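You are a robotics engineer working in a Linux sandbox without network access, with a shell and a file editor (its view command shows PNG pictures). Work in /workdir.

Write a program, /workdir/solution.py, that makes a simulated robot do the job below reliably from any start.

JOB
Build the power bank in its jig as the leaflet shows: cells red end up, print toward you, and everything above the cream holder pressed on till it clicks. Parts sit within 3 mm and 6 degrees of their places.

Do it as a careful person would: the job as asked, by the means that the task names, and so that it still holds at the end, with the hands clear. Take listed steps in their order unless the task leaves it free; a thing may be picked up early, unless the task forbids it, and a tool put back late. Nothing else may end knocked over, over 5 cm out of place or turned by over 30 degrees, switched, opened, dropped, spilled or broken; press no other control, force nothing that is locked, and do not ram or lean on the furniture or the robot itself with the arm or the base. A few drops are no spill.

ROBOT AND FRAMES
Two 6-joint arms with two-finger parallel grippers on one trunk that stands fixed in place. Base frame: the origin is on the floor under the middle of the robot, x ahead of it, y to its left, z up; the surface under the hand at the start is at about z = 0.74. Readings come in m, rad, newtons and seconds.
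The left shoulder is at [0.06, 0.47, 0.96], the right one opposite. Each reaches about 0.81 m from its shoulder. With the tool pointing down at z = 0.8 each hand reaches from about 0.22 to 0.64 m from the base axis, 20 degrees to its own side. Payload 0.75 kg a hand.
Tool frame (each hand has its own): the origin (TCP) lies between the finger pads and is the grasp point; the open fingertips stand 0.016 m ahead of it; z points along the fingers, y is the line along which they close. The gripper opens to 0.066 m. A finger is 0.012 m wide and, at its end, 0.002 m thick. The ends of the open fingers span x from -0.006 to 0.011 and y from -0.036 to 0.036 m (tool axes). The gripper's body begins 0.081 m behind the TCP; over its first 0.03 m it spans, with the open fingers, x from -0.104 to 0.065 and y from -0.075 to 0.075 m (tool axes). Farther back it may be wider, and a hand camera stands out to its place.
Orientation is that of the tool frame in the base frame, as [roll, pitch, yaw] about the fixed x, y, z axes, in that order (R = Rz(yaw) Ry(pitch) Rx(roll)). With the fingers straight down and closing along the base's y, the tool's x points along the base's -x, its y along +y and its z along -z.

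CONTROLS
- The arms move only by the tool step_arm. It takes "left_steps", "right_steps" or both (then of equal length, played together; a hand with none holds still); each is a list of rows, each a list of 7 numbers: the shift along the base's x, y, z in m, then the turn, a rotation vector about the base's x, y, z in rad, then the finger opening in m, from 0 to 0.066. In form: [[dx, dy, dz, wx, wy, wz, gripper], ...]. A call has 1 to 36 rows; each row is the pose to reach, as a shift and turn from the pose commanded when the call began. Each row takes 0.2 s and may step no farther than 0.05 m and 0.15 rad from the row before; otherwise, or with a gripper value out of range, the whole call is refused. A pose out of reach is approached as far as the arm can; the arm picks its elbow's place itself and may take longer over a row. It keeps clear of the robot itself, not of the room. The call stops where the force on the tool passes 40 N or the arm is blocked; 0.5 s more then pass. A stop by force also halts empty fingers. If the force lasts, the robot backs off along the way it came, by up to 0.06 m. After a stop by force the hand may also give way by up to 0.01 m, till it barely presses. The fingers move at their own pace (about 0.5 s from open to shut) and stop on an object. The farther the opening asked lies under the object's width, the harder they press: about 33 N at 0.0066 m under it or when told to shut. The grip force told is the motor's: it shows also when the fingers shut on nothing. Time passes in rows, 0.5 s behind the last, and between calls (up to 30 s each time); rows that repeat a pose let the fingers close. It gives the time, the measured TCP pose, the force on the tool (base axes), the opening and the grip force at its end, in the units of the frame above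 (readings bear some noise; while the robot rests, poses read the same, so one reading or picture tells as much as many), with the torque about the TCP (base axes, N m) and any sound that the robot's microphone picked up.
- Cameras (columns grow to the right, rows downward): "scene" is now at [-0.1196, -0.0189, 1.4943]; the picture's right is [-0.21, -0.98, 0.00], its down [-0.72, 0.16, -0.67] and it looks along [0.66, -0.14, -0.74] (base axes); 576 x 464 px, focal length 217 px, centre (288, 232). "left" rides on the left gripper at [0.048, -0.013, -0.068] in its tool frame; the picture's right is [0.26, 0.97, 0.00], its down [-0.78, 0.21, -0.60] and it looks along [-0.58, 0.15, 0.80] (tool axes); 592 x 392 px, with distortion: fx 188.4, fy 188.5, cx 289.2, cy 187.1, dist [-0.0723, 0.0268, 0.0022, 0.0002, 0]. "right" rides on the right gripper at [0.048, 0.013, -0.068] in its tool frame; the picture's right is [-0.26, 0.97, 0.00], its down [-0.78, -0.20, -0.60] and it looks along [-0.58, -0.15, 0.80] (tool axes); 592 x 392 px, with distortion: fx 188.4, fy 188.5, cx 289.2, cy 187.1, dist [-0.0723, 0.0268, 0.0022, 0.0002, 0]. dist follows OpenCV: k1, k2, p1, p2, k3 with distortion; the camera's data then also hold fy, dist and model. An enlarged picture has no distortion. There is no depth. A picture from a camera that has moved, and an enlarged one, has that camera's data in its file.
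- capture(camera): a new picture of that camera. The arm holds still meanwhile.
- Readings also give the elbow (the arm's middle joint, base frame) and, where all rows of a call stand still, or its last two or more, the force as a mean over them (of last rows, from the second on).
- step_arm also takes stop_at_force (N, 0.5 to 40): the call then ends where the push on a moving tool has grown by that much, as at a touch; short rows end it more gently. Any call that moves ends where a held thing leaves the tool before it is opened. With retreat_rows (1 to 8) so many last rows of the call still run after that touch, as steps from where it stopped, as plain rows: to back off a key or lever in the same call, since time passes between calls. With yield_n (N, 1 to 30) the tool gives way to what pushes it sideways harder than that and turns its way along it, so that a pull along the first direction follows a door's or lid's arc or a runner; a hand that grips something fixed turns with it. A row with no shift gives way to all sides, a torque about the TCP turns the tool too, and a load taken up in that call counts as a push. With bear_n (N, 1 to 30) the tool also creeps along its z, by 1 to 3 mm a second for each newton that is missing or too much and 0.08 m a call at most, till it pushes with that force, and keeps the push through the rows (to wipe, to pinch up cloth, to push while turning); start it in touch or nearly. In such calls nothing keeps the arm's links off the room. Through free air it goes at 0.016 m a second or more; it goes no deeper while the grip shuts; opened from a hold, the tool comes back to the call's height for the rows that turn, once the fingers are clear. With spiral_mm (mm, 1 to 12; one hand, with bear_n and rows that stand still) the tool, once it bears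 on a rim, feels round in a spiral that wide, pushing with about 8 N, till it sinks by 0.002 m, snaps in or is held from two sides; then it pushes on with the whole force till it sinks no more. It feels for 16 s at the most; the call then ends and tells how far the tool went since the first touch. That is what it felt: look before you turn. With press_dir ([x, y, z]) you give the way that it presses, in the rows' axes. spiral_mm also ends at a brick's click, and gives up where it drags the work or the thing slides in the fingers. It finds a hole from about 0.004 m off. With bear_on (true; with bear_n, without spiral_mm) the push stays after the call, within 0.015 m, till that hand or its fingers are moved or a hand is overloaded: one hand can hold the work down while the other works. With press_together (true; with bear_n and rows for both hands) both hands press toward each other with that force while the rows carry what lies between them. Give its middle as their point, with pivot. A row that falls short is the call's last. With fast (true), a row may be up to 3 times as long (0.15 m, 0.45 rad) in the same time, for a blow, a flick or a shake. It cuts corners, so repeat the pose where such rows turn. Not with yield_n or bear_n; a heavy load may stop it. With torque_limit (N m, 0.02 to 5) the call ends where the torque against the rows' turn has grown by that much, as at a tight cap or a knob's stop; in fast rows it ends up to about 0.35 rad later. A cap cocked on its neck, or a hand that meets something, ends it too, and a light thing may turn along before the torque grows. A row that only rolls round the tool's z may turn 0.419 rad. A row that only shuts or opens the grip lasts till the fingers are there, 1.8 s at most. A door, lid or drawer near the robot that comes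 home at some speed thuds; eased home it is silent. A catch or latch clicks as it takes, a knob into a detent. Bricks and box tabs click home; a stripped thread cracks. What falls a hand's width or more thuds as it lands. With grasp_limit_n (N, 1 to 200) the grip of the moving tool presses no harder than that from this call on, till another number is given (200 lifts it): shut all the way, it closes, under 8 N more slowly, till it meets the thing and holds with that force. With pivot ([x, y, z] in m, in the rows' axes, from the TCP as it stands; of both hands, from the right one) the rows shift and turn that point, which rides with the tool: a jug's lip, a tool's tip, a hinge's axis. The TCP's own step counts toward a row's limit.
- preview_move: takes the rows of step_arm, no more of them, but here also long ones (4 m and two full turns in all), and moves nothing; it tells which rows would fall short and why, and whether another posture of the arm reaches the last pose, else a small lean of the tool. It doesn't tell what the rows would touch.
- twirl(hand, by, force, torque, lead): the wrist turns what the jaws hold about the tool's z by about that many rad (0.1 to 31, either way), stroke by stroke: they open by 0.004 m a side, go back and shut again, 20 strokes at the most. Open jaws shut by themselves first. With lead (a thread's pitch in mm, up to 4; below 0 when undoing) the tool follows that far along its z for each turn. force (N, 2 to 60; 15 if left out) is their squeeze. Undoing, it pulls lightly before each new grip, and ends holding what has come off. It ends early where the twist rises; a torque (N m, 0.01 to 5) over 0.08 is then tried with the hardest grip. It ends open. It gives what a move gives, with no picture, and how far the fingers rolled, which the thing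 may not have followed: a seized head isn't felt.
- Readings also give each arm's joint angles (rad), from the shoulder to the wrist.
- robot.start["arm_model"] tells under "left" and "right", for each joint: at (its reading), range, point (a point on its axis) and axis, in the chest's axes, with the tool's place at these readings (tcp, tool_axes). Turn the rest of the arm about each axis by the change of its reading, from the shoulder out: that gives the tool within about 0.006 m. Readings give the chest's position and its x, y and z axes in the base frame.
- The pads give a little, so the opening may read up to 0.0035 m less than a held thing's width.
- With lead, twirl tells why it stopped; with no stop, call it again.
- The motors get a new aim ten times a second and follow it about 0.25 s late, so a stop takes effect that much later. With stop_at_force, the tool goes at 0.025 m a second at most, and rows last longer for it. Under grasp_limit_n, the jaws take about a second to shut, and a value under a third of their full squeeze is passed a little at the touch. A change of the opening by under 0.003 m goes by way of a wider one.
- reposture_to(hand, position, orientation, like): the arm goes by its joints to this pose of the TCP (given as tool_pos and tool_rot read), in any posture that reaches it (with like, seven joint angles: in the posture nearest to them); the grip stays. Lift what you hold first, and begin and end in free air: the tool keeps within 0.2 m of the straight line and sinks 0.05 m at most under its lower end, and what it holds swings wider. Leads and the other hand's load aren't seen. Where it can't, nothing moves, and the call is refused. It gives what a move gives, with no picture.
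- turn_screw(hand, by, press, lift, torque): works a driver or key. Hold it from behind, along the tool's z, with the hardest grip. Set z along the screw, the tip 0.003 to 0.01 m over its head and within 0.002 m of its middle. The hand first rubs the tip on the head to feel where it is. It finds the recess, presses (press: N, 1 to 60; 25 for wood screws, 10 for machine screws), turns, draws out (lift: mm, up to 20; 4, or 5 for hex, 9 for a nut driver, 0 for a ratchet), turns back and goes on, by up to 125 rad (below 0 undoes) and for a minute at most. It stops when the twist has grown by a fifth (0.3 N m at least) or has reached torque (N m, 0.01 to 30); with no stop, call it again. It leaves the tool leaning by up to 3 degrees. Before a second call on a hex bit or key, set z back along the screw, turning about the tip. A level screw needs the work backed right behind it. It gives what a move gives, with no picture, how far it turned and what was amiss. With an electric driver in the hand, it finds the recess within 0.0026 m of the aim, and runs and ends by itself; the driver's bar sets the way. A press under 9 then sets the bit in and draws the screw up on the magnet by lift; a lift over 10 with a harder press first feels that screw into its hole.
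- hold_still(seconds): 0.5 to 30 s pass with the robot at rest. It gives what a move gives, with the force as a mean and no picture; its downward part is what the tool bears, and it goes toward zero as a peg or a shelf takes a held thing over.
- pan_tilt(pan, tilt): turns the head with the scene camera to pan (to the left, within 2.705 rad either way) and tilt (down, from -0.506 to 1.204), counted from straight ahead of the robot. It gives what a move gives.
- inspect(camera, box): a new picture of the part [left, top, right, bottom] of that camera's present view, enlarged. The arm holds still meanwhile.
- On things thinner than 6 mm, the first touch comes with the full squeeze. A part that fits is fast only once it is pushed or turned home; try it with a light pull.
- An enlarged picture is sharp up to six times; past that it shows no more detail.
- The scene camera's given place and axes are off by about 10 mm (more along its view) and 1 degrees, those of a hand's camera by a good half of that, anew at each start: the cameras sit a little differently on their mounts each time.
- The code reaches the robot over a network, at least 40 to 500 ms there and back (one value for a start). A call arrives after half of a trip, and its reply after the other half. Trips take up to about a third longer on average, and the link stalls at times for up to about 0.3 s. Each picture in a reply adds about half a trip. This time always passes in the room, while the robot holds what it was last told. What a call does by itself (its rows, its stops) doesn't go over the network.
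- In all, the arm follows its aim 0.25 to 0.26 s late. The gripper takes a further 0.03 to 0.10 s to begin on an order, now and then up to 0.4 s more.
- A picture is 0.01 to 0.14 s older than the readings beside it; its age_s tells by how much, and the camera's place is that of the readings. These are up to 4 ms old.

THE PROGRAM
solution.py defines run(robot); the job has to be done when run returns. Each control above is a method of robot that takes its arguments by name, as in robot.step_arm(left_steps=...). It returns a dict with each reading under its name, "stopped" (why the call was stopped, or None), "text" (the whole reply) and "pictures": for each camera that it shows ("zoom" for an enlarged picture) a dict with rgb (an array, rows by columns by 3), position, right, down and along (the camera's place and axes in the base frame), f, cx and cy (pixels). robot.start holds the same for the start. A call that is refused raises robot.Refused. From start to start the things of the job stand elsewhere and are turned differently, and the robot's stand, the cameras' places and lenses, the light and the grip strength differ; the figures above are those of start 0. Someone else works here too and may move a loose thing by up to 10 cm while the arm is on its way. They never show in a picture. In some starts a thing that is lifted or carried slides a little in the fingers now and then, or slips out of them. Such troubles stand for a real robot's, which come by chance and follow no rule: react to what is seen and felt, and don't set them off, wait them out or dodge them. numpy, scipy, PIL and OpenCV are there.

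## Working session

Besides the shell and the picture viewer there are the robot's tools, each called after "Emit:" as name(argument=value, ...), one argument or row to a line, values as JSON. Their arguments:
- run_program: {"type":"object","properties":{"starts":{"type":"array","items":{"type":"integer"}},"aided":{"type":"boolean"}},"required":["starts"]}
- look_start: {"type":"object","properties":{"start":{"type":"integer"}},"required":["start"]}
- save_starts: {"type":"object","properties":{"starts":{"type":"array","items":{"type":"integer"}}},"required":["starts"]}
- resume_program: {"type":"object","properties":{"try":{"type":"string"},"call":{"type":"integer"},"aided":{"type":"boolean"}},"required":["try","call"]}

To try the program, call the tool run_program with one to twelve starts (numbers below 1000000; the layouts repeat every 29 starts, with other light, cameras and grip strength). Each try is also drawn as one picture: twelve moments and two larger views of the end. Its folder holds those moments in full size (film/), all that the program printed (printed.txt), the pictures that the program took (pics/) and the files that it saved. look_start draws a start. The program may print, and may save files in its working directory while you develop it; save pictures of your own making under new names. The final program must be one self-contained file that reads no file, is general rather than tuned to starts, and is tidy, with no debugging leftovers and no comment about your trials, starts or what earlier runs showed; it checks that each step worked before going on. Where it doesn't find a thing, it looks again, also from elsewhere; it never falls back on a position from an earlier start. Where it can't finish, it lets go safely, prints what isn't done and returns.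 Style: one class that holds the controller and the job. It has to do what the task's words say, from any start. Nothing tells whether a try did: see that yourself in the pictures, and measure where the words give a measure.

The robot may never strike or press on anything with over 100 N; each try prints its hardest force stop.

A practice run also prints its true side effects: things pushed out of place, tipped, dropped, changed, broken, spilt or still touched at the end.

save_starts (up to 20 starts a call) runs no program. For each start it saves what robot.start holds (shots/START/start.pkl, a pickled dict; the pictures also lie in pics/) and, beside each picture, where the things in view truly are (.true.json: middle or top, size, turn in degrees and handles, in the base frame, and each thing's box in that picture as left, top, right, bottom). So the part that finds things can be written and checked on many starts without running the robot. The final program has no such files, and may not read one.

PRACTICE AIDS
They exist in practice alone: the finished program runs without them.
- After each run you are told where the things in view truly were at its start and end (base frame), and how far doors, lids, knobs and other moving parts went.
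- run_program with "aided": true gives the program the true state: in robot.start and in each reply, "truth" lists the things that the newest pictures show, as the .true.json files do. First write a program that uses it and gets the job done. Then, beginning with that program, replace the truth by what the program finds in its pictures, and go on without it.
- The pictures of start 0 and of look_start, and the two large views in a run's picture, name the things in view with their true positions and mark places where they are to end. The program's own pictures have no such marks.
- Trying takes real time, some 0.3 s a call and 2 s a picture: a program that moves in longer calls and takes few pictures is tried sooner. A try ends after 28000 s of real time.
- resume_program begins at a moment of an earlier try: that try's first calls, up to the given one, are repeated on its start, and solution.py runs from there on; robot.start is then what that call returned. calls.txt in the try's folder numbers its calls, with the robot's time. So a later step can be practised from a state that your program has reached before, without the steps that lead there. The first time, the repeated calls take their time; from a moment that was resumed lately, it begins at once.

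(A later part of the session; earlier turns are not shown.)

```bash
cd /workdir/src; cat e_parts.py g_plan.py
```

```text
# ---------------------------------------------------------------- the station and the parts
# The station's frame has its origin on the mat under the middle of the jig, x to the robot's right,
# y away from it and z up. A part's frame lies the same way when it is seated, with z = 0 at its foot.

TABLE = -8 * MM
CELL_SPOTS = [(x, y) for y in (22, -22) for x in (-39, -13, 13, 39)]
PORTS = (-37, -17, 3)

BASE = shape(
    box(116, 68, (3.6, 22), "black", 0.1), *[bore(x, y, 22, 19.05) for x, y in CELL_SPOTS],
    *[rod(x, 0, (22, 56), 7.6, "black", 0, (1,)) + rod(x, 0, (56, 68), 4.5, "black", 0, ()) for x in (-52.5, 52.5)])
STATION = shape(
    box(800, (-215, 105), (-8, -0.1), "mat", 1),
    *[box(x, 84, (0, 3.3), "silver", 0.1) for x in both_sides(63.6, 72)],
    *[box(x, y, (0, 3.3), "silver", 0.1) for x in both_sides(30, 63.6) for y in both_sides(38.9, 46)],
    *[box(around(-282, 196), around(y, 32), (0, 16), "grey", 0.3) for y in (-110, -175)],
    *[box(around(-190, 84), around(y, 20), (0, 14), "grey", 0.3) + bore(-216, y, 14, 5.7) + bore(-164, y, 14, 5.7) for y in (20, -40)],
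    box(around(-70, 80), around(-160, 26), (0, 10), "grey", 0.3), window(-70, -160, 10, 25.2, 5.7),
    box(around(45, 32), around(-160, 26), (0, 10), "grey", 0.3), window(45, -160, 10, 14, 5.2),
    *[box(around(x, 26), around(-170, 20), (0, 12), "grey", 0.3) + window(x, -170, 12, 13.3, 5.6) for x in (115, 160, 205)],
    *[box(around(x, 7), around(-15, 70), (0, 7), "black", 0.3) for x in (-361, -309)],
    box(116, 68, (3.6, 22), "black", 0.1), *[bore(x, y, 22, 19.05) for x, y in CELL_SPOTS])
MAT, FIXTURES = shape(STATION.solids[:1]), shape(STATION.solids[1:])
# The table, the leaflet and the walls; the platform that bears the arms is given in the robot's frame.
ROOM = shape(*[box(*spans, None)[-1:] for spans in ((1800, (-700, 400), (-200, -8)), (440, (120, 220), (-8, 330)),
                                                    ((-900, -700), (-700, 400), (-8, 900)), (1800, (290, 400), (-8, 900)))])
WALLS = shape(ROOM.solids[1:])
PLATFORM = shape(box((-300, 185), 1300, (700, 840), None)[-1:])

SHAPES = dict(
    cell=shape(rod(0, 0, (0, 65), 18.5, "teal", 2.5), patch(20, 20, (55.5, 61.5), "red"), disc(65.15, 13.9, "red"), disc(65.15, 6.6, "silver"), patch(14, 14, 1, None, True)),
    holder=shape(box(114, 66, (0, 7), "cream"), box(39.8, 13.9, (7, 16.8), "cream"), window(0, 0, 16.8, 25, 5.2),
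                 *[bore(x, y, 7, 19.9) for x, y in CELL_SPOTS], *[bore(x, 0, 7, 5.7) for x in (-52.5, 52.5)],
                 *[bore(x, y, 7, 4.5) for x in (-26, 26) for y in (-22, 22)]),
    rail=shape(box(100, 12, (12.5, 21), "red", 0.8), *[rod(x, 0, (0.4, 12.5), 3.8, "silver", 1, (-1,)) for x in (-26, 26)],
               *[window(x, 0, 12.2, 9, 9, -1, "silver") + bore(x, 0, 21, 4) for x in (-39, -13, 13, 39)]),
    board=shape(box(96, 27, (7.1, 8.6), "green"), box(24, 4.5, (0, 7.1), "black"),
                *[box(around(x, 14.4), 7, (8.6, 23), "silver") + window(x, 0, 23, 12.7, 4.9) for x in PORTS],
                box(around(24, 18), 7.7, (8.6, 15.7), "black"), box(around(41.8, 6.5), 6.5, (8.6, 13.1), "silver"),
                rod(41.8, 0, (13.1, 24.7), 3.2, "black", 1, (1,))),
    display=shape(box(20, 18, (6.5, 15.5), "white", 0.7), box(12.5, 4, (0, 6.5), "black"), window(0, 0, 15.5, 17.8, 15.85, 1, "black"),
                  window(0, -6.4, 15.5, 15.8, 1.4, 1, "azure")),
    shell=shape(*[box(124, y, (0, 88), "slate") for y in both_sides(35.6, 38)], *[box(x, 76, (0, 88), "slate") for x in both_sides(59.6, 62)]),
    lid=shape(box(124, 76, (5, 8), "black", 0.2), box(118.5, 70, (0, 5), "black"), box(55, around(19.2, 11), (5, 21.5), "black", 3),
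              *[window(x, 0, 8, 15.7, 8.5) for x in PORTS], window(23.9, 0, 8, 18.8, 16.5), bore(41.6, 0, 8, 11.8)),
    button=shape(rod(0, 0, (0, 14), 10, "orange", 0.9)),
    plug=shape(box(16, 9, (12, 20), "white", 0.8), box(12, 4.6, (0.5, 12), "white", 0.2)))


ROUND = pose(turn(np.outer(np.arange(0, 360, 15) * DEG, Z)))
HALF_TURN = ROUND[12]
STRIPE = np.array([(x, -6.4, 15.5) for x in np.linspace(-7, 7, 15)]) * MM
PRINT = np.array([(x, -38, z) for z in range(44, 62, 2) for x in np.linspace(-30, 30, 100)]) * MM
UPRIGHT, ON_FRONT, ON_BACK, ON_TOP = pose(turn(np.outer(np.array([0, 90, -90, 180]) * DEG, X)))
ON_LEFT, ON_RIGHT = pose(turn(np.outer(np.array([-90, 90]) * DEG, Y)))
# The ways in which a loose part may lie, as turns in degrees from upright.
TILTS = {name: [a * X for a in about_x] + [a * Y for a in about_y] for name, about_x, about_y in (
    ("cell", (0, 90, 180), ()), ("holder", (0,), ()), ("rail", (0, 90, 180), ()), ("board", (0, 30, -30, 130, -130, 180), ()),
    ("display", (0, 50, -50, 90, -90, 180), (50, -50, 90, -90)), ("shell", (0,), ()), ("lid", (0,), ()), ("button", (0, 90), ()), ("plug", (0, 85, 180), (85,)))}
# Where the fingertips press a part home.
PRESSES = dict(rail=[(-26, 0, 21), (26, 0, 21)], board=[(3, 0, 23)], display=[(0, 0, 15.5)], shell=[(0, -36.7, 88), (0, 36.7, 88)],
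               lid=[(0, -12, 8)], button=[(0, 0, 14)], plug=[(0, 0, 20)])
SPARES = np.array([2.2, 4, 7]) * MM
LEANS = pose(turn(np.outer(np.array([0, 4, 8, 12]) * DEG, X)))
RUN_IN, LIFT, HOVER, SHORT = 40 * MM, 40 * MM, 12 * MM, 1.8 * MM


def gap_cost(gaps):
    return np.where(gaps > -1.2 * MM, 10 * np.exp(-np.maximum(gaps / (1.2 * MM), -1)), np.inf)


def cheapest(costs, most=25):
    order = np.argsort(costs)[:most]
    return order[np.isfinite(costs[order])]


def pinch(at, axis, width, bite=2, cost=0.0, skews=(0,), angles=range(0, 360, 15)):
    """Grasps, from all sides, that close along an axis on a point; the tips pass it by bite."""
    rows = []
    for angle in angles:
        z = turn(axis * angle * DEG) @ (X if axis is Z else -Z)
        for y in (axis, -axis):
            for skew in skews:
                rot = np.column_stack([np.cross(y, z), y, z]) @ turn(X * skew * DEG)
                rows.append((pose(rot, np.array(at) * MM + rot @ (bite * MM * Z - PAD)), width * MM, cost + 0.1 * abs(skew)))
    return rows


def part(name, seats, entry, release, slopes, turns, rests, *pinches):
    """What there is to know of a kind of part.

    Its mating begins entry mm over the seat, with its foot sloping by so many degrees along x and y;
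    from release mm it may be let go. It looks alike after its turns, and lies safely on its rests."""
    body = SHAPES[name]
    grasps, widths, costs = map(np.array, zip(*[row for rows in pinches for row in rows]))
    own = placed((body, EYE))
    free = hand_gaps(grasps, widths, own) > -1.2 * MM
    end_on = (np.linalg.norm(carry(grasps, MOUNT[:3, 3] * [1, 0, 1])[:, :2], axis=1) < 0.018) & (body.size[2] > 3 * body.size[0])
    grasps, widths, costs = grasps[free], widths[free], (costs + 2 * end_on)[free]
    room = [np.min([hand_gaps(grasps @ pose(at=-back * Z), np.minimum(widths + 2 * spare, WIDEST), own) for back in (0, 0.008, 0.02)], 0) for spare in SPARES]
    attitudes = []
    for m in (pose(turn(np.outer(np.arange(0, 360, 7.5 if body.size.max() > 0.03 else 15) * DEG, Z)))[:, None] @ pose(turn(np.array(TILTS[name]) * DEG))).reshape(-1, 4, 4):
        if not attitudes or apart(Record(turns=turns), m, np.array(attitudes)).min() > 4 * DEG:
            attitudes.append(m)
    return Record(name=name, presses=PRESSES.get(name, []), attitudes=np.array(attitudes), colour=body.solids[0].colour, shape=body, seats=pose(at=np.array(seats) * MM), entry=entry * MM, release=release * MM, slopes=np.array(slopes) * DEG, turns=turns, rests=rests,
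                  grasps=grasps, widths=widths, costs=costs, passes={}, room=np.array(room), points=np.vstack([s.corners for s in body.solids] + [body.edges[::4, :3]]),
                  middle=body.middle, size=body.size, skin=surface(body, 500))


HALF = range(0, 181, 15)
CELL = part("cell", [(x, y, 4) for x, y in CELL_SPOTS], 18, 8, (3, 4), ROUND, [UPRIGHT],
            *[pinch((0, 0, z), X, 18.5, bite, angles=HALF) for z, bite in ((57, 3), (36, 4), (14, 4))])
HOLDER = part("holder", [(0, 0, 56)], 13, 5, (0, 0), ROUND[::12], [UPRIGHT],
              pinch((0, 0, 13.5), X, 39.8, 1), *[pinch((x, 0, 13.5), Y, 13.9, 1, cost=0.02 * x) for x in (0, 13)])
RAIL = part("rail", [(0, y, 56.8) for y in (22, -22)], 5.8, 3, (0, 0), ROUND[::12], [ON_FRONT, ON_TOP],
            pinch((44, 0, 18), Y, 12, cost=1, skews=(0, -5, 5)), *[pinch((x, 0, 17.5), Y, 12, cost=0.015 * x) for x in (0, 26)],
            *[pinch((x, 0, 16.7), Z, 8.8, cost=0.015 * x) for x in (0, 13, 41)])
BOARD = part("board", [(0, 0, 65.7)], 7, 3, (1.5, 5), ROUND[:1], [UPRIGHT],
             pinch((-17, 0, 19), X, 54.4, 1), *[pinch((x, 0, 17.5), Y, 7, cost=0.015 * abs(x)) for x in PORTS],
             *[pinch((x, 0, 7.85), Y, 27, 4, cost=1) for x in (-30, 30)], *[pinch((x, y, 7.85), Z, 1.5, 1, cost=1.5) for x in (-30, 30) for y in (-9, 9)])
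DISPLAY = part("display", [(24, 0, 75.4)], 6, 3, (3, 5), ROUND[:1], [ON_FRONT, ON_BACK, ON_TOP, ON_LEFT, ON_RIGHT],
               pinch((0, 0, 12), X, 20, 0), pinch((0, 0, 12), Y, 18, 0), pinch((0, 0, 2.5), Y, 4, cost=1), *[pinch((0, y, 10.7), Z, 9.5, 0, cost=1) for y in (-6, 6)])
SHELL = part("shell", [(0, 0, 3.6)], 60, 8, (0, 0), ROUND[:1], [UPRIGHT],
             *[pinch((x, y, 79), X, 2.6, cost=0.03 * abs(y)) for x in (-60.7, 60.7) for y in (-18, 0, 18)],
             *[pinch((x, y, 79), Y, 2.6, cost=0.03 * abs(x)) for x in (-30, 0, 30) for y in (-36.7, 36.7)])
LID = part("lid", [(0, 0, 86.6)], 5, 3, (1.5, 2), ROUND[:1], [UPRIGHT],
           pinch((0, 19.2, 16), X, 55, 1), *[pinch((x, 19.2, 16), Y, 11, cost=0.02 * abs(x)) for x in (-18, 0, 18)])
BUTTON = part("button", [(41.8, 0, 82.4)], 12, 8, (3, 4), ROUND, [UPRIGHT, ON_TOP],
              pinch((0, 0, 10), X, 10, angles=HALF), pinch((0, 0, 5), X, 10, angles=HALF), pinch((0, 0, 7), Z, 14, 1, cost=1, angles=(0,)))
PLUG = part("plug", [(x, 0, 83.6) for x in PORTS], 5, 3, (3, 5), ROUND[::12], [ON_FRONT, ON_TOP],
            pinch((0, 0, 16.5), X, 16, 1), pinch((0, 0, 16), Y, 9, 1), pinch((0, 0, 4), Y, 4.7, 1, cost=1), pinch((0, 0, 10), Z, 19.7, 1, cost=1))
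PARTS = (CELL, HOLDER, RAIL, BOARD, DISPLAY, SHELL, LID, BUTTON, PLUG)
    # ------------------------------------------------------------ planning grasps
    # A part gets from grasp to grasp by being set down on the table or by being handed over.
    # Costs stand for risk; they are infinite for what can't be done.

    def reach_costs(self, arm, *tools):
        """The cost of passing through these tool poses, for both wrist postures."""
        joints = self.postures(arm, np.array(tools))
        room = np.where(np.abs(np.diff(joints, axis=0)).max((0, -1)) < 0.9, leeway(joints).min(0), 0)
        return np.where(room > 0.1, (0.3 / np.maximum(room, 0.1)) ** 2, np.inf)

    def pick_costs(self, arm, tools, widths, room, solids):
        """The cost of coming to these tool poses and of lifting from them, and the opening to come with."""
        back = tools @ pose(at=-RUN_IN * Z)
        costs = self.reach_costs(arm, back, tools, shifted(tools, LIFT * Z)).min(-1)
        ok = np.flatnonzero(np.isfinite(costs) & (carry(tools, PALM_SHAPE.corners.reshape(-1, 3))[..., 2].min(1) > TABLE))
        run_in = np.minimum(*[hand_gaps(tools[ok] @ pose(at=-by * Z), widths[ok] + 2 * SPARES[1], solids) for by in (0.015, RUN_IN)])
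        ok, run_in = ok[run_in > -MM], run_in[run_in > -MM]
        openings = np.minimum(widths[ok] + 2 * SPARES[:, None], WIDEST)
        risks = np.array([gap_cost(np.minimum(hand_gaps(tools[ok], opening, solids), run_in)) + gap_cost(own[ok]) for opening, own in zip(openings, room)])
        total, best = np.full(len(tools), np.inf), widths.copy()
        total[ok], best[ok] = costs[ok] + risks.min(0), openings[risks.argmin(0), np.arange(len(ok))]
        return total, best

    def pick_table(self, arm, part, poses, solids):
        """pick_costs for the part at each of these poses, each of its like turns and each grasp."""
        tools = (poses[:, None] @ part.turns)[:, :, None] @ part.grasps
        repeats = len(poses) * len(part.turns)
        costs, openings = self.pick_costs(arm, tools.reshape(-1, 4, 4), np.tile(part.widths, repeats), np.tile(part.room, repeats), solids)
        return costs.reshape(tools.shape[:3]), openings.reshape(tools.shape[:3])

    @staticmethod
    def slope(arm, part):
        """The turn that makes the far corner of the part's foot its lowest."""
        return np.cross(Z, np.r_[part.slopes * np.sign(-arm.base[:2, 3]), 0])

    def seat_costs(self, arm, part, seat, grasps, widths, solids):
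        """The poses in which the part may enter its seat (turned alike, leaning), and their cost with each grasp."""
        goals = (seat @ LEANS[:, None] @ part.turns).reshape(-1, 4, 4)
        tools = (goals[:, None] @ grasps).reshape(-1, 4, 4)
        sloping = (nudged(goals, np.r_[(part.entry + HOVER / 2) * Z, self.slope(arm, part)])[:, None] @ grasps).reshape(-1, 4, 4)
        costs = 3 * self.reach_costs(arm, shifted(tools, part.release / 2 * Z), sloping, shifted(sloping, -HOVER * Z)).min(-1)
        ok = np.flatnonzero(np.isfinite(costs))
        openings, high = np.tile(widths, len(goals))[ok] + 2 * SPARES[0], shifted(tools[ok], part.release * Z)
        costs[ok] += gap_cost(np.minimum(*[hand_gaps(high @ pose(at=-by * Z), openings, solids) for by in (0, 0.012)]))
        costs[ok] += 0.15 * gap_cost(np.maximum(hand_gaps(tools[ok], openings, solids), 0)) + 1.5 * (1 - tools[ok, 2, 0])
        return goals, costs.reshape(len(goals), -1) + 40 * np.abs(goals[:, 1:2, 2])

    @staticmethod
    def pass_costs(part, grasps, widths, taken):
        """The cost of handing the part from these grasps to the part's grasp number taken, for each like turn."""
        tools = (inverse(part.turns @ part.grasps[taken])[:, None] @ grasps).reshape(-1, 4, 4)
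        ok = np.flatnonzero(tools[:, 2, 2] < 0.35)
        taker = placed((fingers_shape(part.widths[taken] + 2 * SPARES[1]), EYE), (fingers_shape(part.widths[taken]), EYE), (PALM_SHAPE, EYE), (WRIST_SHAPE, EYE))
        costs = np.full(len(tools), np.inf)
        costs[ok] = 3 + 2 * gap_cost(np.minimum(*[hand_gaps(tools[ok], np.tile(widths, len(part.turns))[ok] + by, taker) for by in (0, 2 * SPARES[0])]) - MM)
        costs[ok] += 1 + tools[ok, 2, 2]
        return costs.reshape(len(part.turns), -1)

    def free_spot(self, part, solids, height=0.0):
        """A place over the table, between the arms, as far as may be from all things."""
        spots = np.array([(x, y, TABLE + 0.035) for x in np.arange(-0.12, 0.121, 0.02) for y in np.arange(-0.35, -0.245, 0.02)])
        spots[:, 0] += self.midline
        things = np.array([carry(m, body.corners.mean((0, 1))) for body, m in self.lying()] + [Z]).reshape(-1, 3)
        sizes = np.array([np.ptp(body.corners.reshape(-1, 3), axis=0).max() / 2 for body, _ in self.lying()] + [0])
        clear = (np.linalg.norm(spots[:, None, :2] - things[:, :2], axis=2) - sizes).min(1) - part.size.max() / 2
        reach = np.max([np.linalg.norm(spots[:, :2] - arm.base[:2, 3], axis=1) for arm in self.arms], 0)
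        return spots[np.argmax(np.minimum(clear, 0.04) + 0.3 * np.minimum(clear, 0.14) - 0.5 * np.maximum(reach, 0.53) - 0.1 * np.abs(spots[:, 1] + 0.3))] * [1, 1, 0]

    def resting_places(self, part, spot):
        """The part's safe poses on the table at a spot."""
        places = (ROUND[:, None] @ np.array(part.rests).reshape(-1, 4, 4))[:1 if len(part.turns) > 2 else None].reshape(-1, 4, 4)
        at = spot - carry(places, part.middle)
        at[:, 2] = TABLE - carry(places, part.points)[..., 2].min(1, initial=1)
        return shifted(places, at)

    def chart(self, thing, seat):
        """For each hand and grasp, what it still costs to get the thing to the seat."""
        part, solids = thing.part, self.obstacles(thing)
        places = self.resting_places(part, self.free_spot(part, solids))
        rest = np.array([self.pick_table(arm, part, places, solids)[0].min(1) for arm in self.arms])
        values = np.array([self.seat_costs(arm, part, seat, part.grasps, part.widths, solids)[1].min(0) for arm in self.arms]) + part.costs
        for _ in range(3):
            from_rest = 3 + (rest + values[:, None]).min((0, 2))
            better = (rest + from_rest[:, None]).min(1, initial=np.inf)
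            for giver in (0, 1):
                for taken in cheapest(values[1 - giver]):
                    if taken not in part.passes:
                        part.passes[taken] = self.pass_costs(part, part.grasps, part.widths, taken).min(0)
                    better[giver] = np.minimum(better[giver], part.passes[taken] + values[1 - giver, taken])
            values = np.minimum(values, better + part.costs)
        return Record(seat=seat, solids=solids, values=values, places=places, from_rest=3 + (rest + values[:, None]).min((0, 2)))

    def best_pick(self, thing, chart, arms=None):
        """The cheapest way to take up a thing that lies somewhere."""
        part, options = thing.part, []
        for index, arm in enumerate(self.arms):
            if arms is None or arm in arms:
                costs, openings = (table[0] for table in self.pick_table(arm, part, thing.pose[None], self.obstacles(thing)))
                costs = costs + chart.values[index] + self.random.uniform(0, thing.mishaps, costs.shape)
                like, i = np.unravel_index(costs.argmin(), costs.shape)
                options.append(Record(cost=costs[like, i], arm=arm, grasp=part.turns[like] @ part.grasps[i], width=part.widths[i], opening=openings[like, i]))
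        return min(options, key=lambda option: option.cost)

    def best_move(self, arm, chart):
        """What best to do next with the thing that the arm holds: seat it, set it down or hand it over."""
        part, grasp, width = arm.held.part, arm.grasp[None], np.array([arm.grip_width])
        goals, costs = self.seat_costs(arm, part, chart.seat, grasp, width, chart.solids)
        options = [Record(cost=costs.min(), action="seat", goal=goals[costs.argmin()])]
        goals = (chart.places[:, None] @ part.turns).reshape(-1, 4, 4)
        if len(goals):
            costs = self.pick_costs(arm, shifted(goals @ grasp, MM * Z), width.repeat(len(goals)), np.tile(SPARES[:, None], len(goals)), chart.solids)[0]
            costs += chart.from_rest.repeat(len(part.turns))
            options.append(Record(cost=costs.min(), action="rest", goal=goals[costs.argmin()]))
        values = chart.values[int(arm is self.arms[0])]
        for taken in cheapest(values, 40):
            costs = self.pass_costs(part, grasp, width, taken)[:, 0] + values[taken] + self.random.uniform(0, arm.held.mishaps)
            options.append(Record(cost=costs.min(), action="pass", grasp=part.turns[costs.argmin()] @ part.grasps[taken], width=part.widths[taken]))
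        return min(options, key=lambda option: option.cost)
```

```bash
cd /workdir/src; cat f_job.py
```

```text
# ---------------------------------------------------------------- the controller

LEARNING = np.array([0.5, 0.6, 0.35, 0.15, 0.15, 0.15])
PARKED = np.array([-0.15, -0.45, 1.75, 0, 1.6, 0])


class Snag(Exception):
    """A step did not work out."""


class PowerBankBuilder:
    def __init__(self, robot):
        self.robot = robot
        self.random = np.random.default_rng(0)
        self.arms = [self.new_arm("right", 1), self.new_arm("left", -1)]
        self.lenses = robot.start["pictures"]
        self.room = pose(turn(Z * np.pi / 2), (-0.065, -0.6225, -0.748))
        self.head = EYE
        self.things = []
        self.mat_colours = {}
        self.most_found = np.inf
        self.clicks = 0
        self.note(robot.start)

    # ------------------------------------------------------------ talking to the robot

    @staticmethod
    def new_arm(name, side):
        mirror = np.diag([1, side, 1, 1]) @ MOUNT @ np.diag([side, 1, 1, 1])
        return Record(name=name, signs=np.array([side, 1, 1, side, 1, side]), shoulder=np.array([0.06, -0.47 * side, 0.96]),
                      mount=mirror, eye=mirror, base=EYE, bias=np.zeros(6), sightings=[], trim=np.zeros((2, 6)), ways=np.zeros(6),
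                      width=WIDEST, held=None)

    def note(self, reply):
        """Takes in a reply's readings."""
        self.clicks += "click" in reply.get("text", "")
        for arm in self.arms:
            if arm.name + "_tool_pos" in reply:
                rot = Rotation.from_euler("xyz", reply[arm.name + "_tool_rot"]).as_matrix()
                arm.counted = np.array(reply[arm.name + "_joint angles"])[READ] * arm.signs
                arm.joints = joints_for(pose(rot, reply[arm.name + "_tool_pos"] - arm.shoulder), arm.counted, 0.08 * MM, 0.002)
                arm.opening = reply[arm.name + "_gripper_width"]
                if arm.held:
                    arm.held.pose = self.tool(arm) @ inverse(arm.grasp)
        return reply

    def call(self, control, mover=None, aim=None, **arguments):
        """Runs one of the robot's controls, keeping track of the moving arm's aim and of what the hands hold."""
        reply = self.note(getattr(self.robot, control)(**arguments))
        if mover:
            mover.aim = mover.joints if "commanded pose is now" in (reply["stopped"] or "") else aim
        for arm in self.arms:
            if arm.held and arm.opening < 0.6 * arm.grip_width - 2 * MM:
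                thing, arm.held = arm.held, None
                self.forget(thing)
                raise Snag("the %s slipped out of the fingers" % thing.part.name)
        return reply

    def other(self, arm):
        return self.arms[arm is self.arms[0]]

    def tool(self, arm, joints=None):
        """The tool's true pose in the station's frame."""
        return arm.base @ chain((arm.joints if joints is None else joints) + arm.bias)[0]

    def postures(self, arm, tools):
        return joint_solutions(inverse(arm.base) @ tools) - arm.bias

    def posture_near(self, arm, tools, joints):
        """Of the two postures for each tool pose, the one nearer to these joints."""
        both = self.postures(arm, tools)
        first = np.abs(both[..., 0, :] - joints).sum(-1) < np.abs(both[..., 1, :] - joints).sum(-1)
        return np.where(first[..., None], both[..., 0, :], both[..., 1, :])

    # ------------------------------------------------------------ moving

    def lead(self, arm, joints, ways):
        """How far the joints' aims must lead them so that they move these ways (-1 to 1)."""
        torques = weight_torques(joints)
        trim = np.where(ways > 0, arm.trim[1], arm.trim[0])
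        return ways * (DRAG + LOADED_DRAG * np.abs(torques)) - SAG * torques + np.abs(ways) * trim

    def play(self, arm, aims, width=None, **options):
        """Plays joint aims as rows of step_arm."""
        arm.width = arm.width if width is None else float(np.clip(width, 0, WIDEST))
        start = chain(arm.aim)[0]
        rows = np.c_[offset(start, chain(np.array(aims))[0]), np.full(len(aims), arm.width)]
        reply = self.call("step_arm", arm, aims[-1], **{arm.name + "_steps": rows.tolist()}, **options)
        return reply

    def grip(self, arm, width, **options):
        return self.play(arm, [arm.aim], width, **options)

    def swing(self, arm, joints, splits=2):
        """Goes to a posture through free air, in shorter swings if the robot refuses a long one."""
        ways = np.sign(joints - arm.joints)
        aim = np.clip(joints + self.lead(arm, joints, 0.7 * ways), LOWEST + 0.005, HIGHEST - 0.005)
        tool = chain(aim)[0]
        try:
            self.call("reposture_to", arm, aim, hand=arm.name, position=(tool[:3, 3] + arm.shoulder).tolist(),
                      orientation=Rotation.from_matrix(tool[:3, :3]).as_euler("xyz").tolist(), like=np.insert(aim * arm.signs, 2, 0).tolist())
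            arm.ways = ways
            arm.trim *= 0.5
        except self.robot.Refused:
            if splits:
                for stop in ((arm.joints + joints) / 2, joints):
                    self.swing(arm, stop, splits - 1)
            else:
                rows = int(np.abs(joints - arm.joints).sum() / 0.06) + 2
                self.follow(arm, np.linspace(arm.joints, joints, min(rows, 35))[1:], learn=False)

    def follow(self, arm, path, width=None, learn=True):
        """Leads the joints along a path, taking up each joint's slack where it turns back."""
        start = last = arm.joints
        lag, aims, driven = arm.aim - arm.joints, [], np.zeros(6, bool)
        for joints in path:
            moving = np.abs(joints - last) > 0.0005
            arm.ways = np.where(moving, np.sign(joints - last), arm.ways)
            driven |= moving
            lag = np.where(driven, self.lead(arm, joints, arm.ways), lag)
            if not aims:
                aims.append(start + lag)
            aims.append(joints + lag)
            last = np.where(moving, joints, last)
        reply = self.play(arm, aims, width)
        if learn:
            missing = LEARNING * np.clip(arm.aim - arm.joints - self.lead(arm, arm.joints, arm.ways), -0.008, 0.008)
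            telling = np.maximum(np.abs(arm.joints - start), np.abs(last - start)) > 0.003
            arm.trim[(arm.ways > 0).astype(int), np.arange(6)] += np.where(driven & telling, missing, 0)
        return reply

    def straight(self, arm, start, goal, pace):
        """The joint path from a posture straight to a tool pose, in steps of pace metres at most."""
        begin = self.tool(arm, start)
        step = offset(begin, goal)
        rows = int(np.clip(np.ceil(max(np.linalg.norm(step[:3]), 0.2 * np.linalg.norm(step[3:])) / pace), 1, 34))
        return self.posture_near(arm, nudged(begin, np.outer(np.arange(1, rows + 1) / rows, step)), start)

    def glide(self, arm, goal, pace=8 * MM, width=None, learn=True):
        path = self.straight(arm, arm.joints, goal, pace)
        if leeway(path).min() < 0:
            raise Snag("the way leads out of reach")
        return self.follow(arm, path, width, learn)

    def settle(self, arm, goal, tolerance, point=PAD, tries=4):
        """Corrects the arm until a point of the tool is where the goal has it, within a tolerance along x, y and z."""
        scale = np.r_[np.broadcast_to(tolerance, 3), [0.025] * 3]
        for attempt in range(tries + 1):
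            tool = self.tool(arm)
            miss = np.r_[carry(goal, point) - carry(tool, point), offset(tool, goal)[3:]] / scale
            if np.linalg.norm(miss) < 1 or attempt == tries:
                return np.linalg.norm(miss)
            rows = np.kron(np.eye(2), arm.base[:3, :3]) @ jacobian(arm.joints + arm.bias, point) / scale[:, None]
            self.follow(arm, [arm.joints + np.linalg.solve(rows.T @ rows + np.eye(6) / 0.025 ** 2, rows.T @ miss)])

    def arm_solids(self, arm):
        """The hand, the forearm and what the hand holds, as (shape, pose) pairs."""
        _, axes, points = chain(arm.joints + arm.bias)
        forearm = arm.base @ pose(np.column_stack([np.cross(axes[2], axes[3]), axes[2], axes[3]]), points[2])
        return self.hand_solids(arm) + [(FOREARM_SHAPE, forearm)] + ([(arm.held.part.shape, arm.held.pose)] if arm.held else [])

    def put(self, thing, m):
        """Takes a thing to be at this pose, also within the hand that holds it."""
        thing.pose = m
        for arm in self.arms:
            if arm.held is thing:
                arm.grasp = inverse(m) @ self.tool(arm)

    def lying(self, but=None):
        """The things that no hand holds, as (shape, pose) pairs."""
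        return [(thing.part.shape, thing.pose) for thing in self.things if thing is not but and all(thing is not arm.held for arm in self.arms)]

    def obstacles(self, but=None, arm=None):
        """All that is in a hand's way; with an arm, the other arm too."""
        return placed((ROOM, EYE), (PLATFORM, self.room), (STATION, EYE), (BASE, EYE), *self.lying(but), *(self.arm_solids(self.other(arm)) if arm else []))

    def arm_gaps(self, arm, joints, solids):
        """How far the arm and its load stay from the solids in these postures."""
        tools, _, points = chain(joints + arm.bias)
        tools, points = arm.base @ tools, carry(arm.base, points)
        forearm = points[:, 2:3] + np.linspace(0, 1, 8)[:, None] * (points[:, 3:4] - points[:, 2:3])
        gaps = np.minimum(hand_gaps(tools, arm.opening, solids), distances(forearm, solids, 0.07).min(1) - 0.045)
        if arm.held:
            gaps = np.minimum(gaps, distances(carry(tools @ inverse(arm.grasp), arm.held.part.points), solids).min(1))
        return gaps

    def way_to(self, arm, goal, solids):
        """Postures by way of which the arm gets to the goal without touching anything."""
        start = arm.joints
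        ends = self.arm_gaps(arm, np.array([start, goal]), solids)
        tips = self.tool(arm, np.array([start, goal]))[:, :3, 3]

        def free(a, b, margin):
            path = np.linspace(a, b, int(np.abs(b - a).max() / 0.04) + 3)
            away = np.linalg.norm(self.tool(arm, path)[:, None, :3, 3] - tips, axis=2)
            return (self.arm_gaps(arm, path, solids) > np.minimum((ends - MM + 0.12 * away).min(1), margin)).all()

        def raised(joints, by):
            return np.clip(joints + by * np.array([0, -1, 0.25, 0, 0, 0]), LOWEST + 0.05, HIGHEST - 0.05)

        for margin in (16 * MM, 8 * MM):
            routes = [[], [raised((start + goal) / 2, 0.2)], [raised((start + goal) / 2, 0.45)]]
            routes += [[raised(start, by), raised(goal, by)] for by in (0.12, 0.25, 0.5, 0.8)]
            routes += [[raised(end, self.random.uniform(0.05, 0.7)) + self.random.normal(0, 0.12, 6) * [1, 0, 1, 1, 1, 0] for end in (start, goal)] for _ in range(25)]
            for route in routes:
                stops = np.clip([start] + route + [goal], LOWEST, HIGHEST)
                if all(free(a, b, margin) for a, b in zip(stops, stops[1:])):
                    return stops
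        raise Snag("there is no free way for the %s arm" % arm.name)

    def travel(self, arm, goal):
        """Takes the arm to a posture, in swings that stay near straight lines."""
        stops = self.way_to(arm, goal, self.obstacles(arm=arm))
        for a, b in zip(stops, stops[1:]):
            for pieces in range(1, 6):
                tips = self.tool(arm, np.linspace(a, b, 8 * pieces + 1))[:, :3, 3]
                bows = np.array([tips[8 * i:8 * i + 9] - np.linspace(tips[8 * i], tips[8 * i + 8], 9) for i in range(pieces)])
                if np.linalg.norm(bows, axis=2).max() < 0.13 and bows[..., 2].min() > -0.03:
                    break
            for joints in np.linspace(a, b, pieces + 1)[1:]:
                self.swing(arm, joints)

    def park(self, arm):
        if np.abs(arm.joints - PARKED).max() > 0.1:
            self.travel(arm, PARKED)

    # ------------------------------------------------------------ looking

    def hand_solids(self, arm):
        return [(body, self.tool(arm)) for body in (fingers_shape(arm.opening), PALM_SHAPE)]

    def look(self, arm, points=None):
        """A picture from a hand's camera (the scene camera, without an arm), enlarged to frame the points."""
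        name = arm.name if arm else "scene"
        lens = self.lenses[name]
        size = np.array(lens["rgb"].shape[1::-1])
        low, high = np.zeros(2), size
        if points is not None:
            local = carry(inverse(self.tool(arm) @ arm.eye if arm else self.head), points.reshape(-1, 3))
            flat = np.clip(local[:, :2] / np.maximum(local[:, 2:], 0.01), -1.6, 1.6)
            k1, k2 = lens.get("dist", (0, 0))[:2]
            square = np.square(flat).sum(1, keepdims=True)
            pixels = np.clip(lens["f"] * flat * (1 + k1 * square + k2 * square ** 2) + [lens["cx"], lens["cy"]], 0, size)
            span = size * np.clip((np.ptp(pixels, axis=0) / size).max(), 1 / 6, 1)
            low = np.clip((pixels.min(0) + pixels.max(0) - span) / 2, 0, size - span)
            high = low + span
        pic = picture(self.call("inspect", camera=name, box=np.r_[low, high].round().astype(int).tolist())["pictures"]["zoom"])
        if arm:
            arm.joints = joints_for(shifted(pic.pose @ inverse(arm.mount), -arm.shoulder), arm.counted, 0.08 * MM, 0.001)
        pic.pose = self.tool(arm) @ arm.eye if arm else self.head
        pic.hands = [body for each in self.arms for body in self.arm_solids(each)[:1 if each is arm else 3]]
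        pic.name, pic.blockers = name, placed(*pic.hands).planes
        return pic

    def look_at(self, arm, thing, also=np.zeros((0, 3))):
        """A picture of a thing and of some more points, with all that may hide the thing."""
        middle = carry(thing.pose, thing.part.middle)
        pic = self.look(arm, np.vstack([middle + (carry(thing.pose, thing.part.points) - middle) * 1.15, middle + 0.02 * np.r_[np.eye(3), -np.eye(3)], also]))
        pic.blockers = np.vstack([placed(*pic.hands, *self.lying(thing), (BASE, EYE)).planes, placed((FIXTURES, EYE)).planes])
        return pic

    def vantages(self, arm, target, distance, zeniths=(0, 50 * DEG), n=1500):
        """Postures from which the hand's camera sees a point above the fingertips."""
        zenith, azimuth, roll = self.random.uniform([zeniths[0], -np.pi, -np.pi], [zeniths[1], np.pi, np.pi], (n, 3)).T
        rot = turn(np.outer(azimuth, Z)) @ turn(np.outer(np.pi + zenith, Y)) @ turn(np.outer(roll, Z))
        cameras = pose(rot @ turn(-0.38 * X), target - distance * rot[:, :, 2])
        joints = self.postures(arm, cameras @ inverse(arm.eye)).reshape(-1, 6)
        return joints[leeway(joints) > 0.4]

    # ------------------------------------------------------------ calibration

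    def find_station(self):
        """Finds the station with the scene camera, and so where the robot stands."""
        told = picture(self.lenses["scene"]).pose
        for cover in (spread([0.05, 0.03, 0.01], [0.02, 0.02, 0.03]), spread(0.005, 0.01)):
            self.head = self.room @ told
            self.stand()
            pic = self.look(None, STATION.corners[0] * 1.1)
            found = locate(STATION, EYE, pic, cover, 20000)
            self.head = inverse(found.pose) @ self.head
            step = offset(found.pose, EYE)
            self.room = pose(turn(step[5] * Z), step[:3] * [1, 1, 0]) @ self.room
        self.stand()
        pic.pose = self.head
        self.balance(pic)
        return found

    def stand(self):
        for arm in self.arms:
            arm.base = self.room @ pose(at=arm.shoulder)

    def find_fingers(self, arm):
        """Finds how the hand's camera sits, from the fingers in its pictures."""
        found = Record(pose=EYE, cover=about(spread(6 * MM, 0.008), EYE, arm.mount[:3, 3]))
        for width in (0.03, WIDEST):
            self.grip(arm, width)
            pic = self.look(arm, carry(self.tool(arm), np.array([(0, y, z) for y in (-0.04, 0.04) for z in (-0.025, 0.03)])))
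            pic.pose, pic.blockers = arm.mount, pic.blockers[:0]
            found = locate(fingers_shape(arm.opening), found.pose, pic, found.cover + spread(0.2 * MM, 0.001), 4000)
        arm.eye = inverse(found.pose) @ arm.mount
        arm.fingers = inverse(arm.eye), np.linalg.inv(np.linalg.cholesky(found.cover + spread(0.2 * MM, 0.002)))
        return found

    def sight_station(self, arm):
        """Takes the station in the hand camera's view as one more measurement of the arm."""
        pic = self.look(arm)
        doubt = 0.15 if len(arm.sightings) > 3 else 1
        found = locate(STATION, EYE, pic, about(spread(0.015 * doubt, 0.04 * doubt), EYE, pic.pose[:3, 3]), 5000)
        if found.match > 0.45 and found.seen > 80:
            self.balance(pic)
            cover = found.cover + about(spread(0.3 * MM, 0.0015), EYE, pic.pose[:3, 3])
            arm.sightings.append((arm.joints, inverse(pic.pose) @ found.pose, np.linalg.inv(np.linalg.cholesky(cover))))
            self.adjust(arm)
        return found

    def adjust(self, arm):
        """Fits the joints' zeros, the camera's mount and the shoulder's place to all sightings."""
        joints, stations, weights = map(np.array, zip(*arm.sightings))
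        eye, base = inverse(arm.fingers[0]), self.room @ pose(at=arm.shoulder)
        usual = np.array([0.01] * 3 + [0.04] * 3 + [0.015, 0.015, 0.004, 0.004, 0.004, 0.02])

        def misfit(p):
            arm.bias, arm.base, arm.eye = p[:6], nudged(base, p[6:12]), nudged(EYE, p[12:]) @ eye
            misses = weights @ offset(EYE, self.tool(arm, joints) @ arm.eye @ stations)[..., None]
            return np.r_[misses.ravel(), p[:12] / usual, arm.fingers[1] @ p[12:]]

        return misfit(least_squares(misfit, np.zeros(18), loss="soft_l1", f_scale=2, x_scale=0.01, diff_step=None, max_nfev=30).x)

    def calibrate(self, arm):
        side = arm.signs[0]
        for x, y in ((150, -150), (0, 0), (50, -100), (-50, -150), (0, 0), (150, -100), (-70, -100), (0, -50)):
            target = np.array([x if side > 0 else -x - 180, y, 0]) * MM
            joints = self.vantages(arm, target, 0.3)
            tools = self.tool(arm, joints)
            joints = joints[(carry(tools, SKIN[::4, :3])[..., 2].min(1) > 0.14) & (hand_gaps(tools, WIDEST, placed((ROOM, EYE))) > 0.015)]
            novelty = np.min([np.linalg.norm(np.sin((joints - before[0]) / 2), axis=1) for before in arm.sightings or [(PARKED,)]], axis=0)
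            self.swing(arm, joints[np.argmax(novelty - 0.08 * np.abs(joints - arm.joints).sum(1))])
            self.sight_station(arm)
        self.swing(arm, PARKED)

    def prepare(self):
        self.stand()
        for arm in self.arms:
            self.swing(arm, PARKED)
        print(round(self.find_station().match, 2), self.room[:3, 3])
        for arm in self.arms:
            found = self.find_fingers(arm)
            self.calibrate(arm)
            arm.home = arm.base
            print(arm.name, round(found.match, 2), len(arm.sightings), round(self.adjust(arm).std(), 2))
        self.midline = np.mean([arm.home[0, 3] for arm in self.arms])
```

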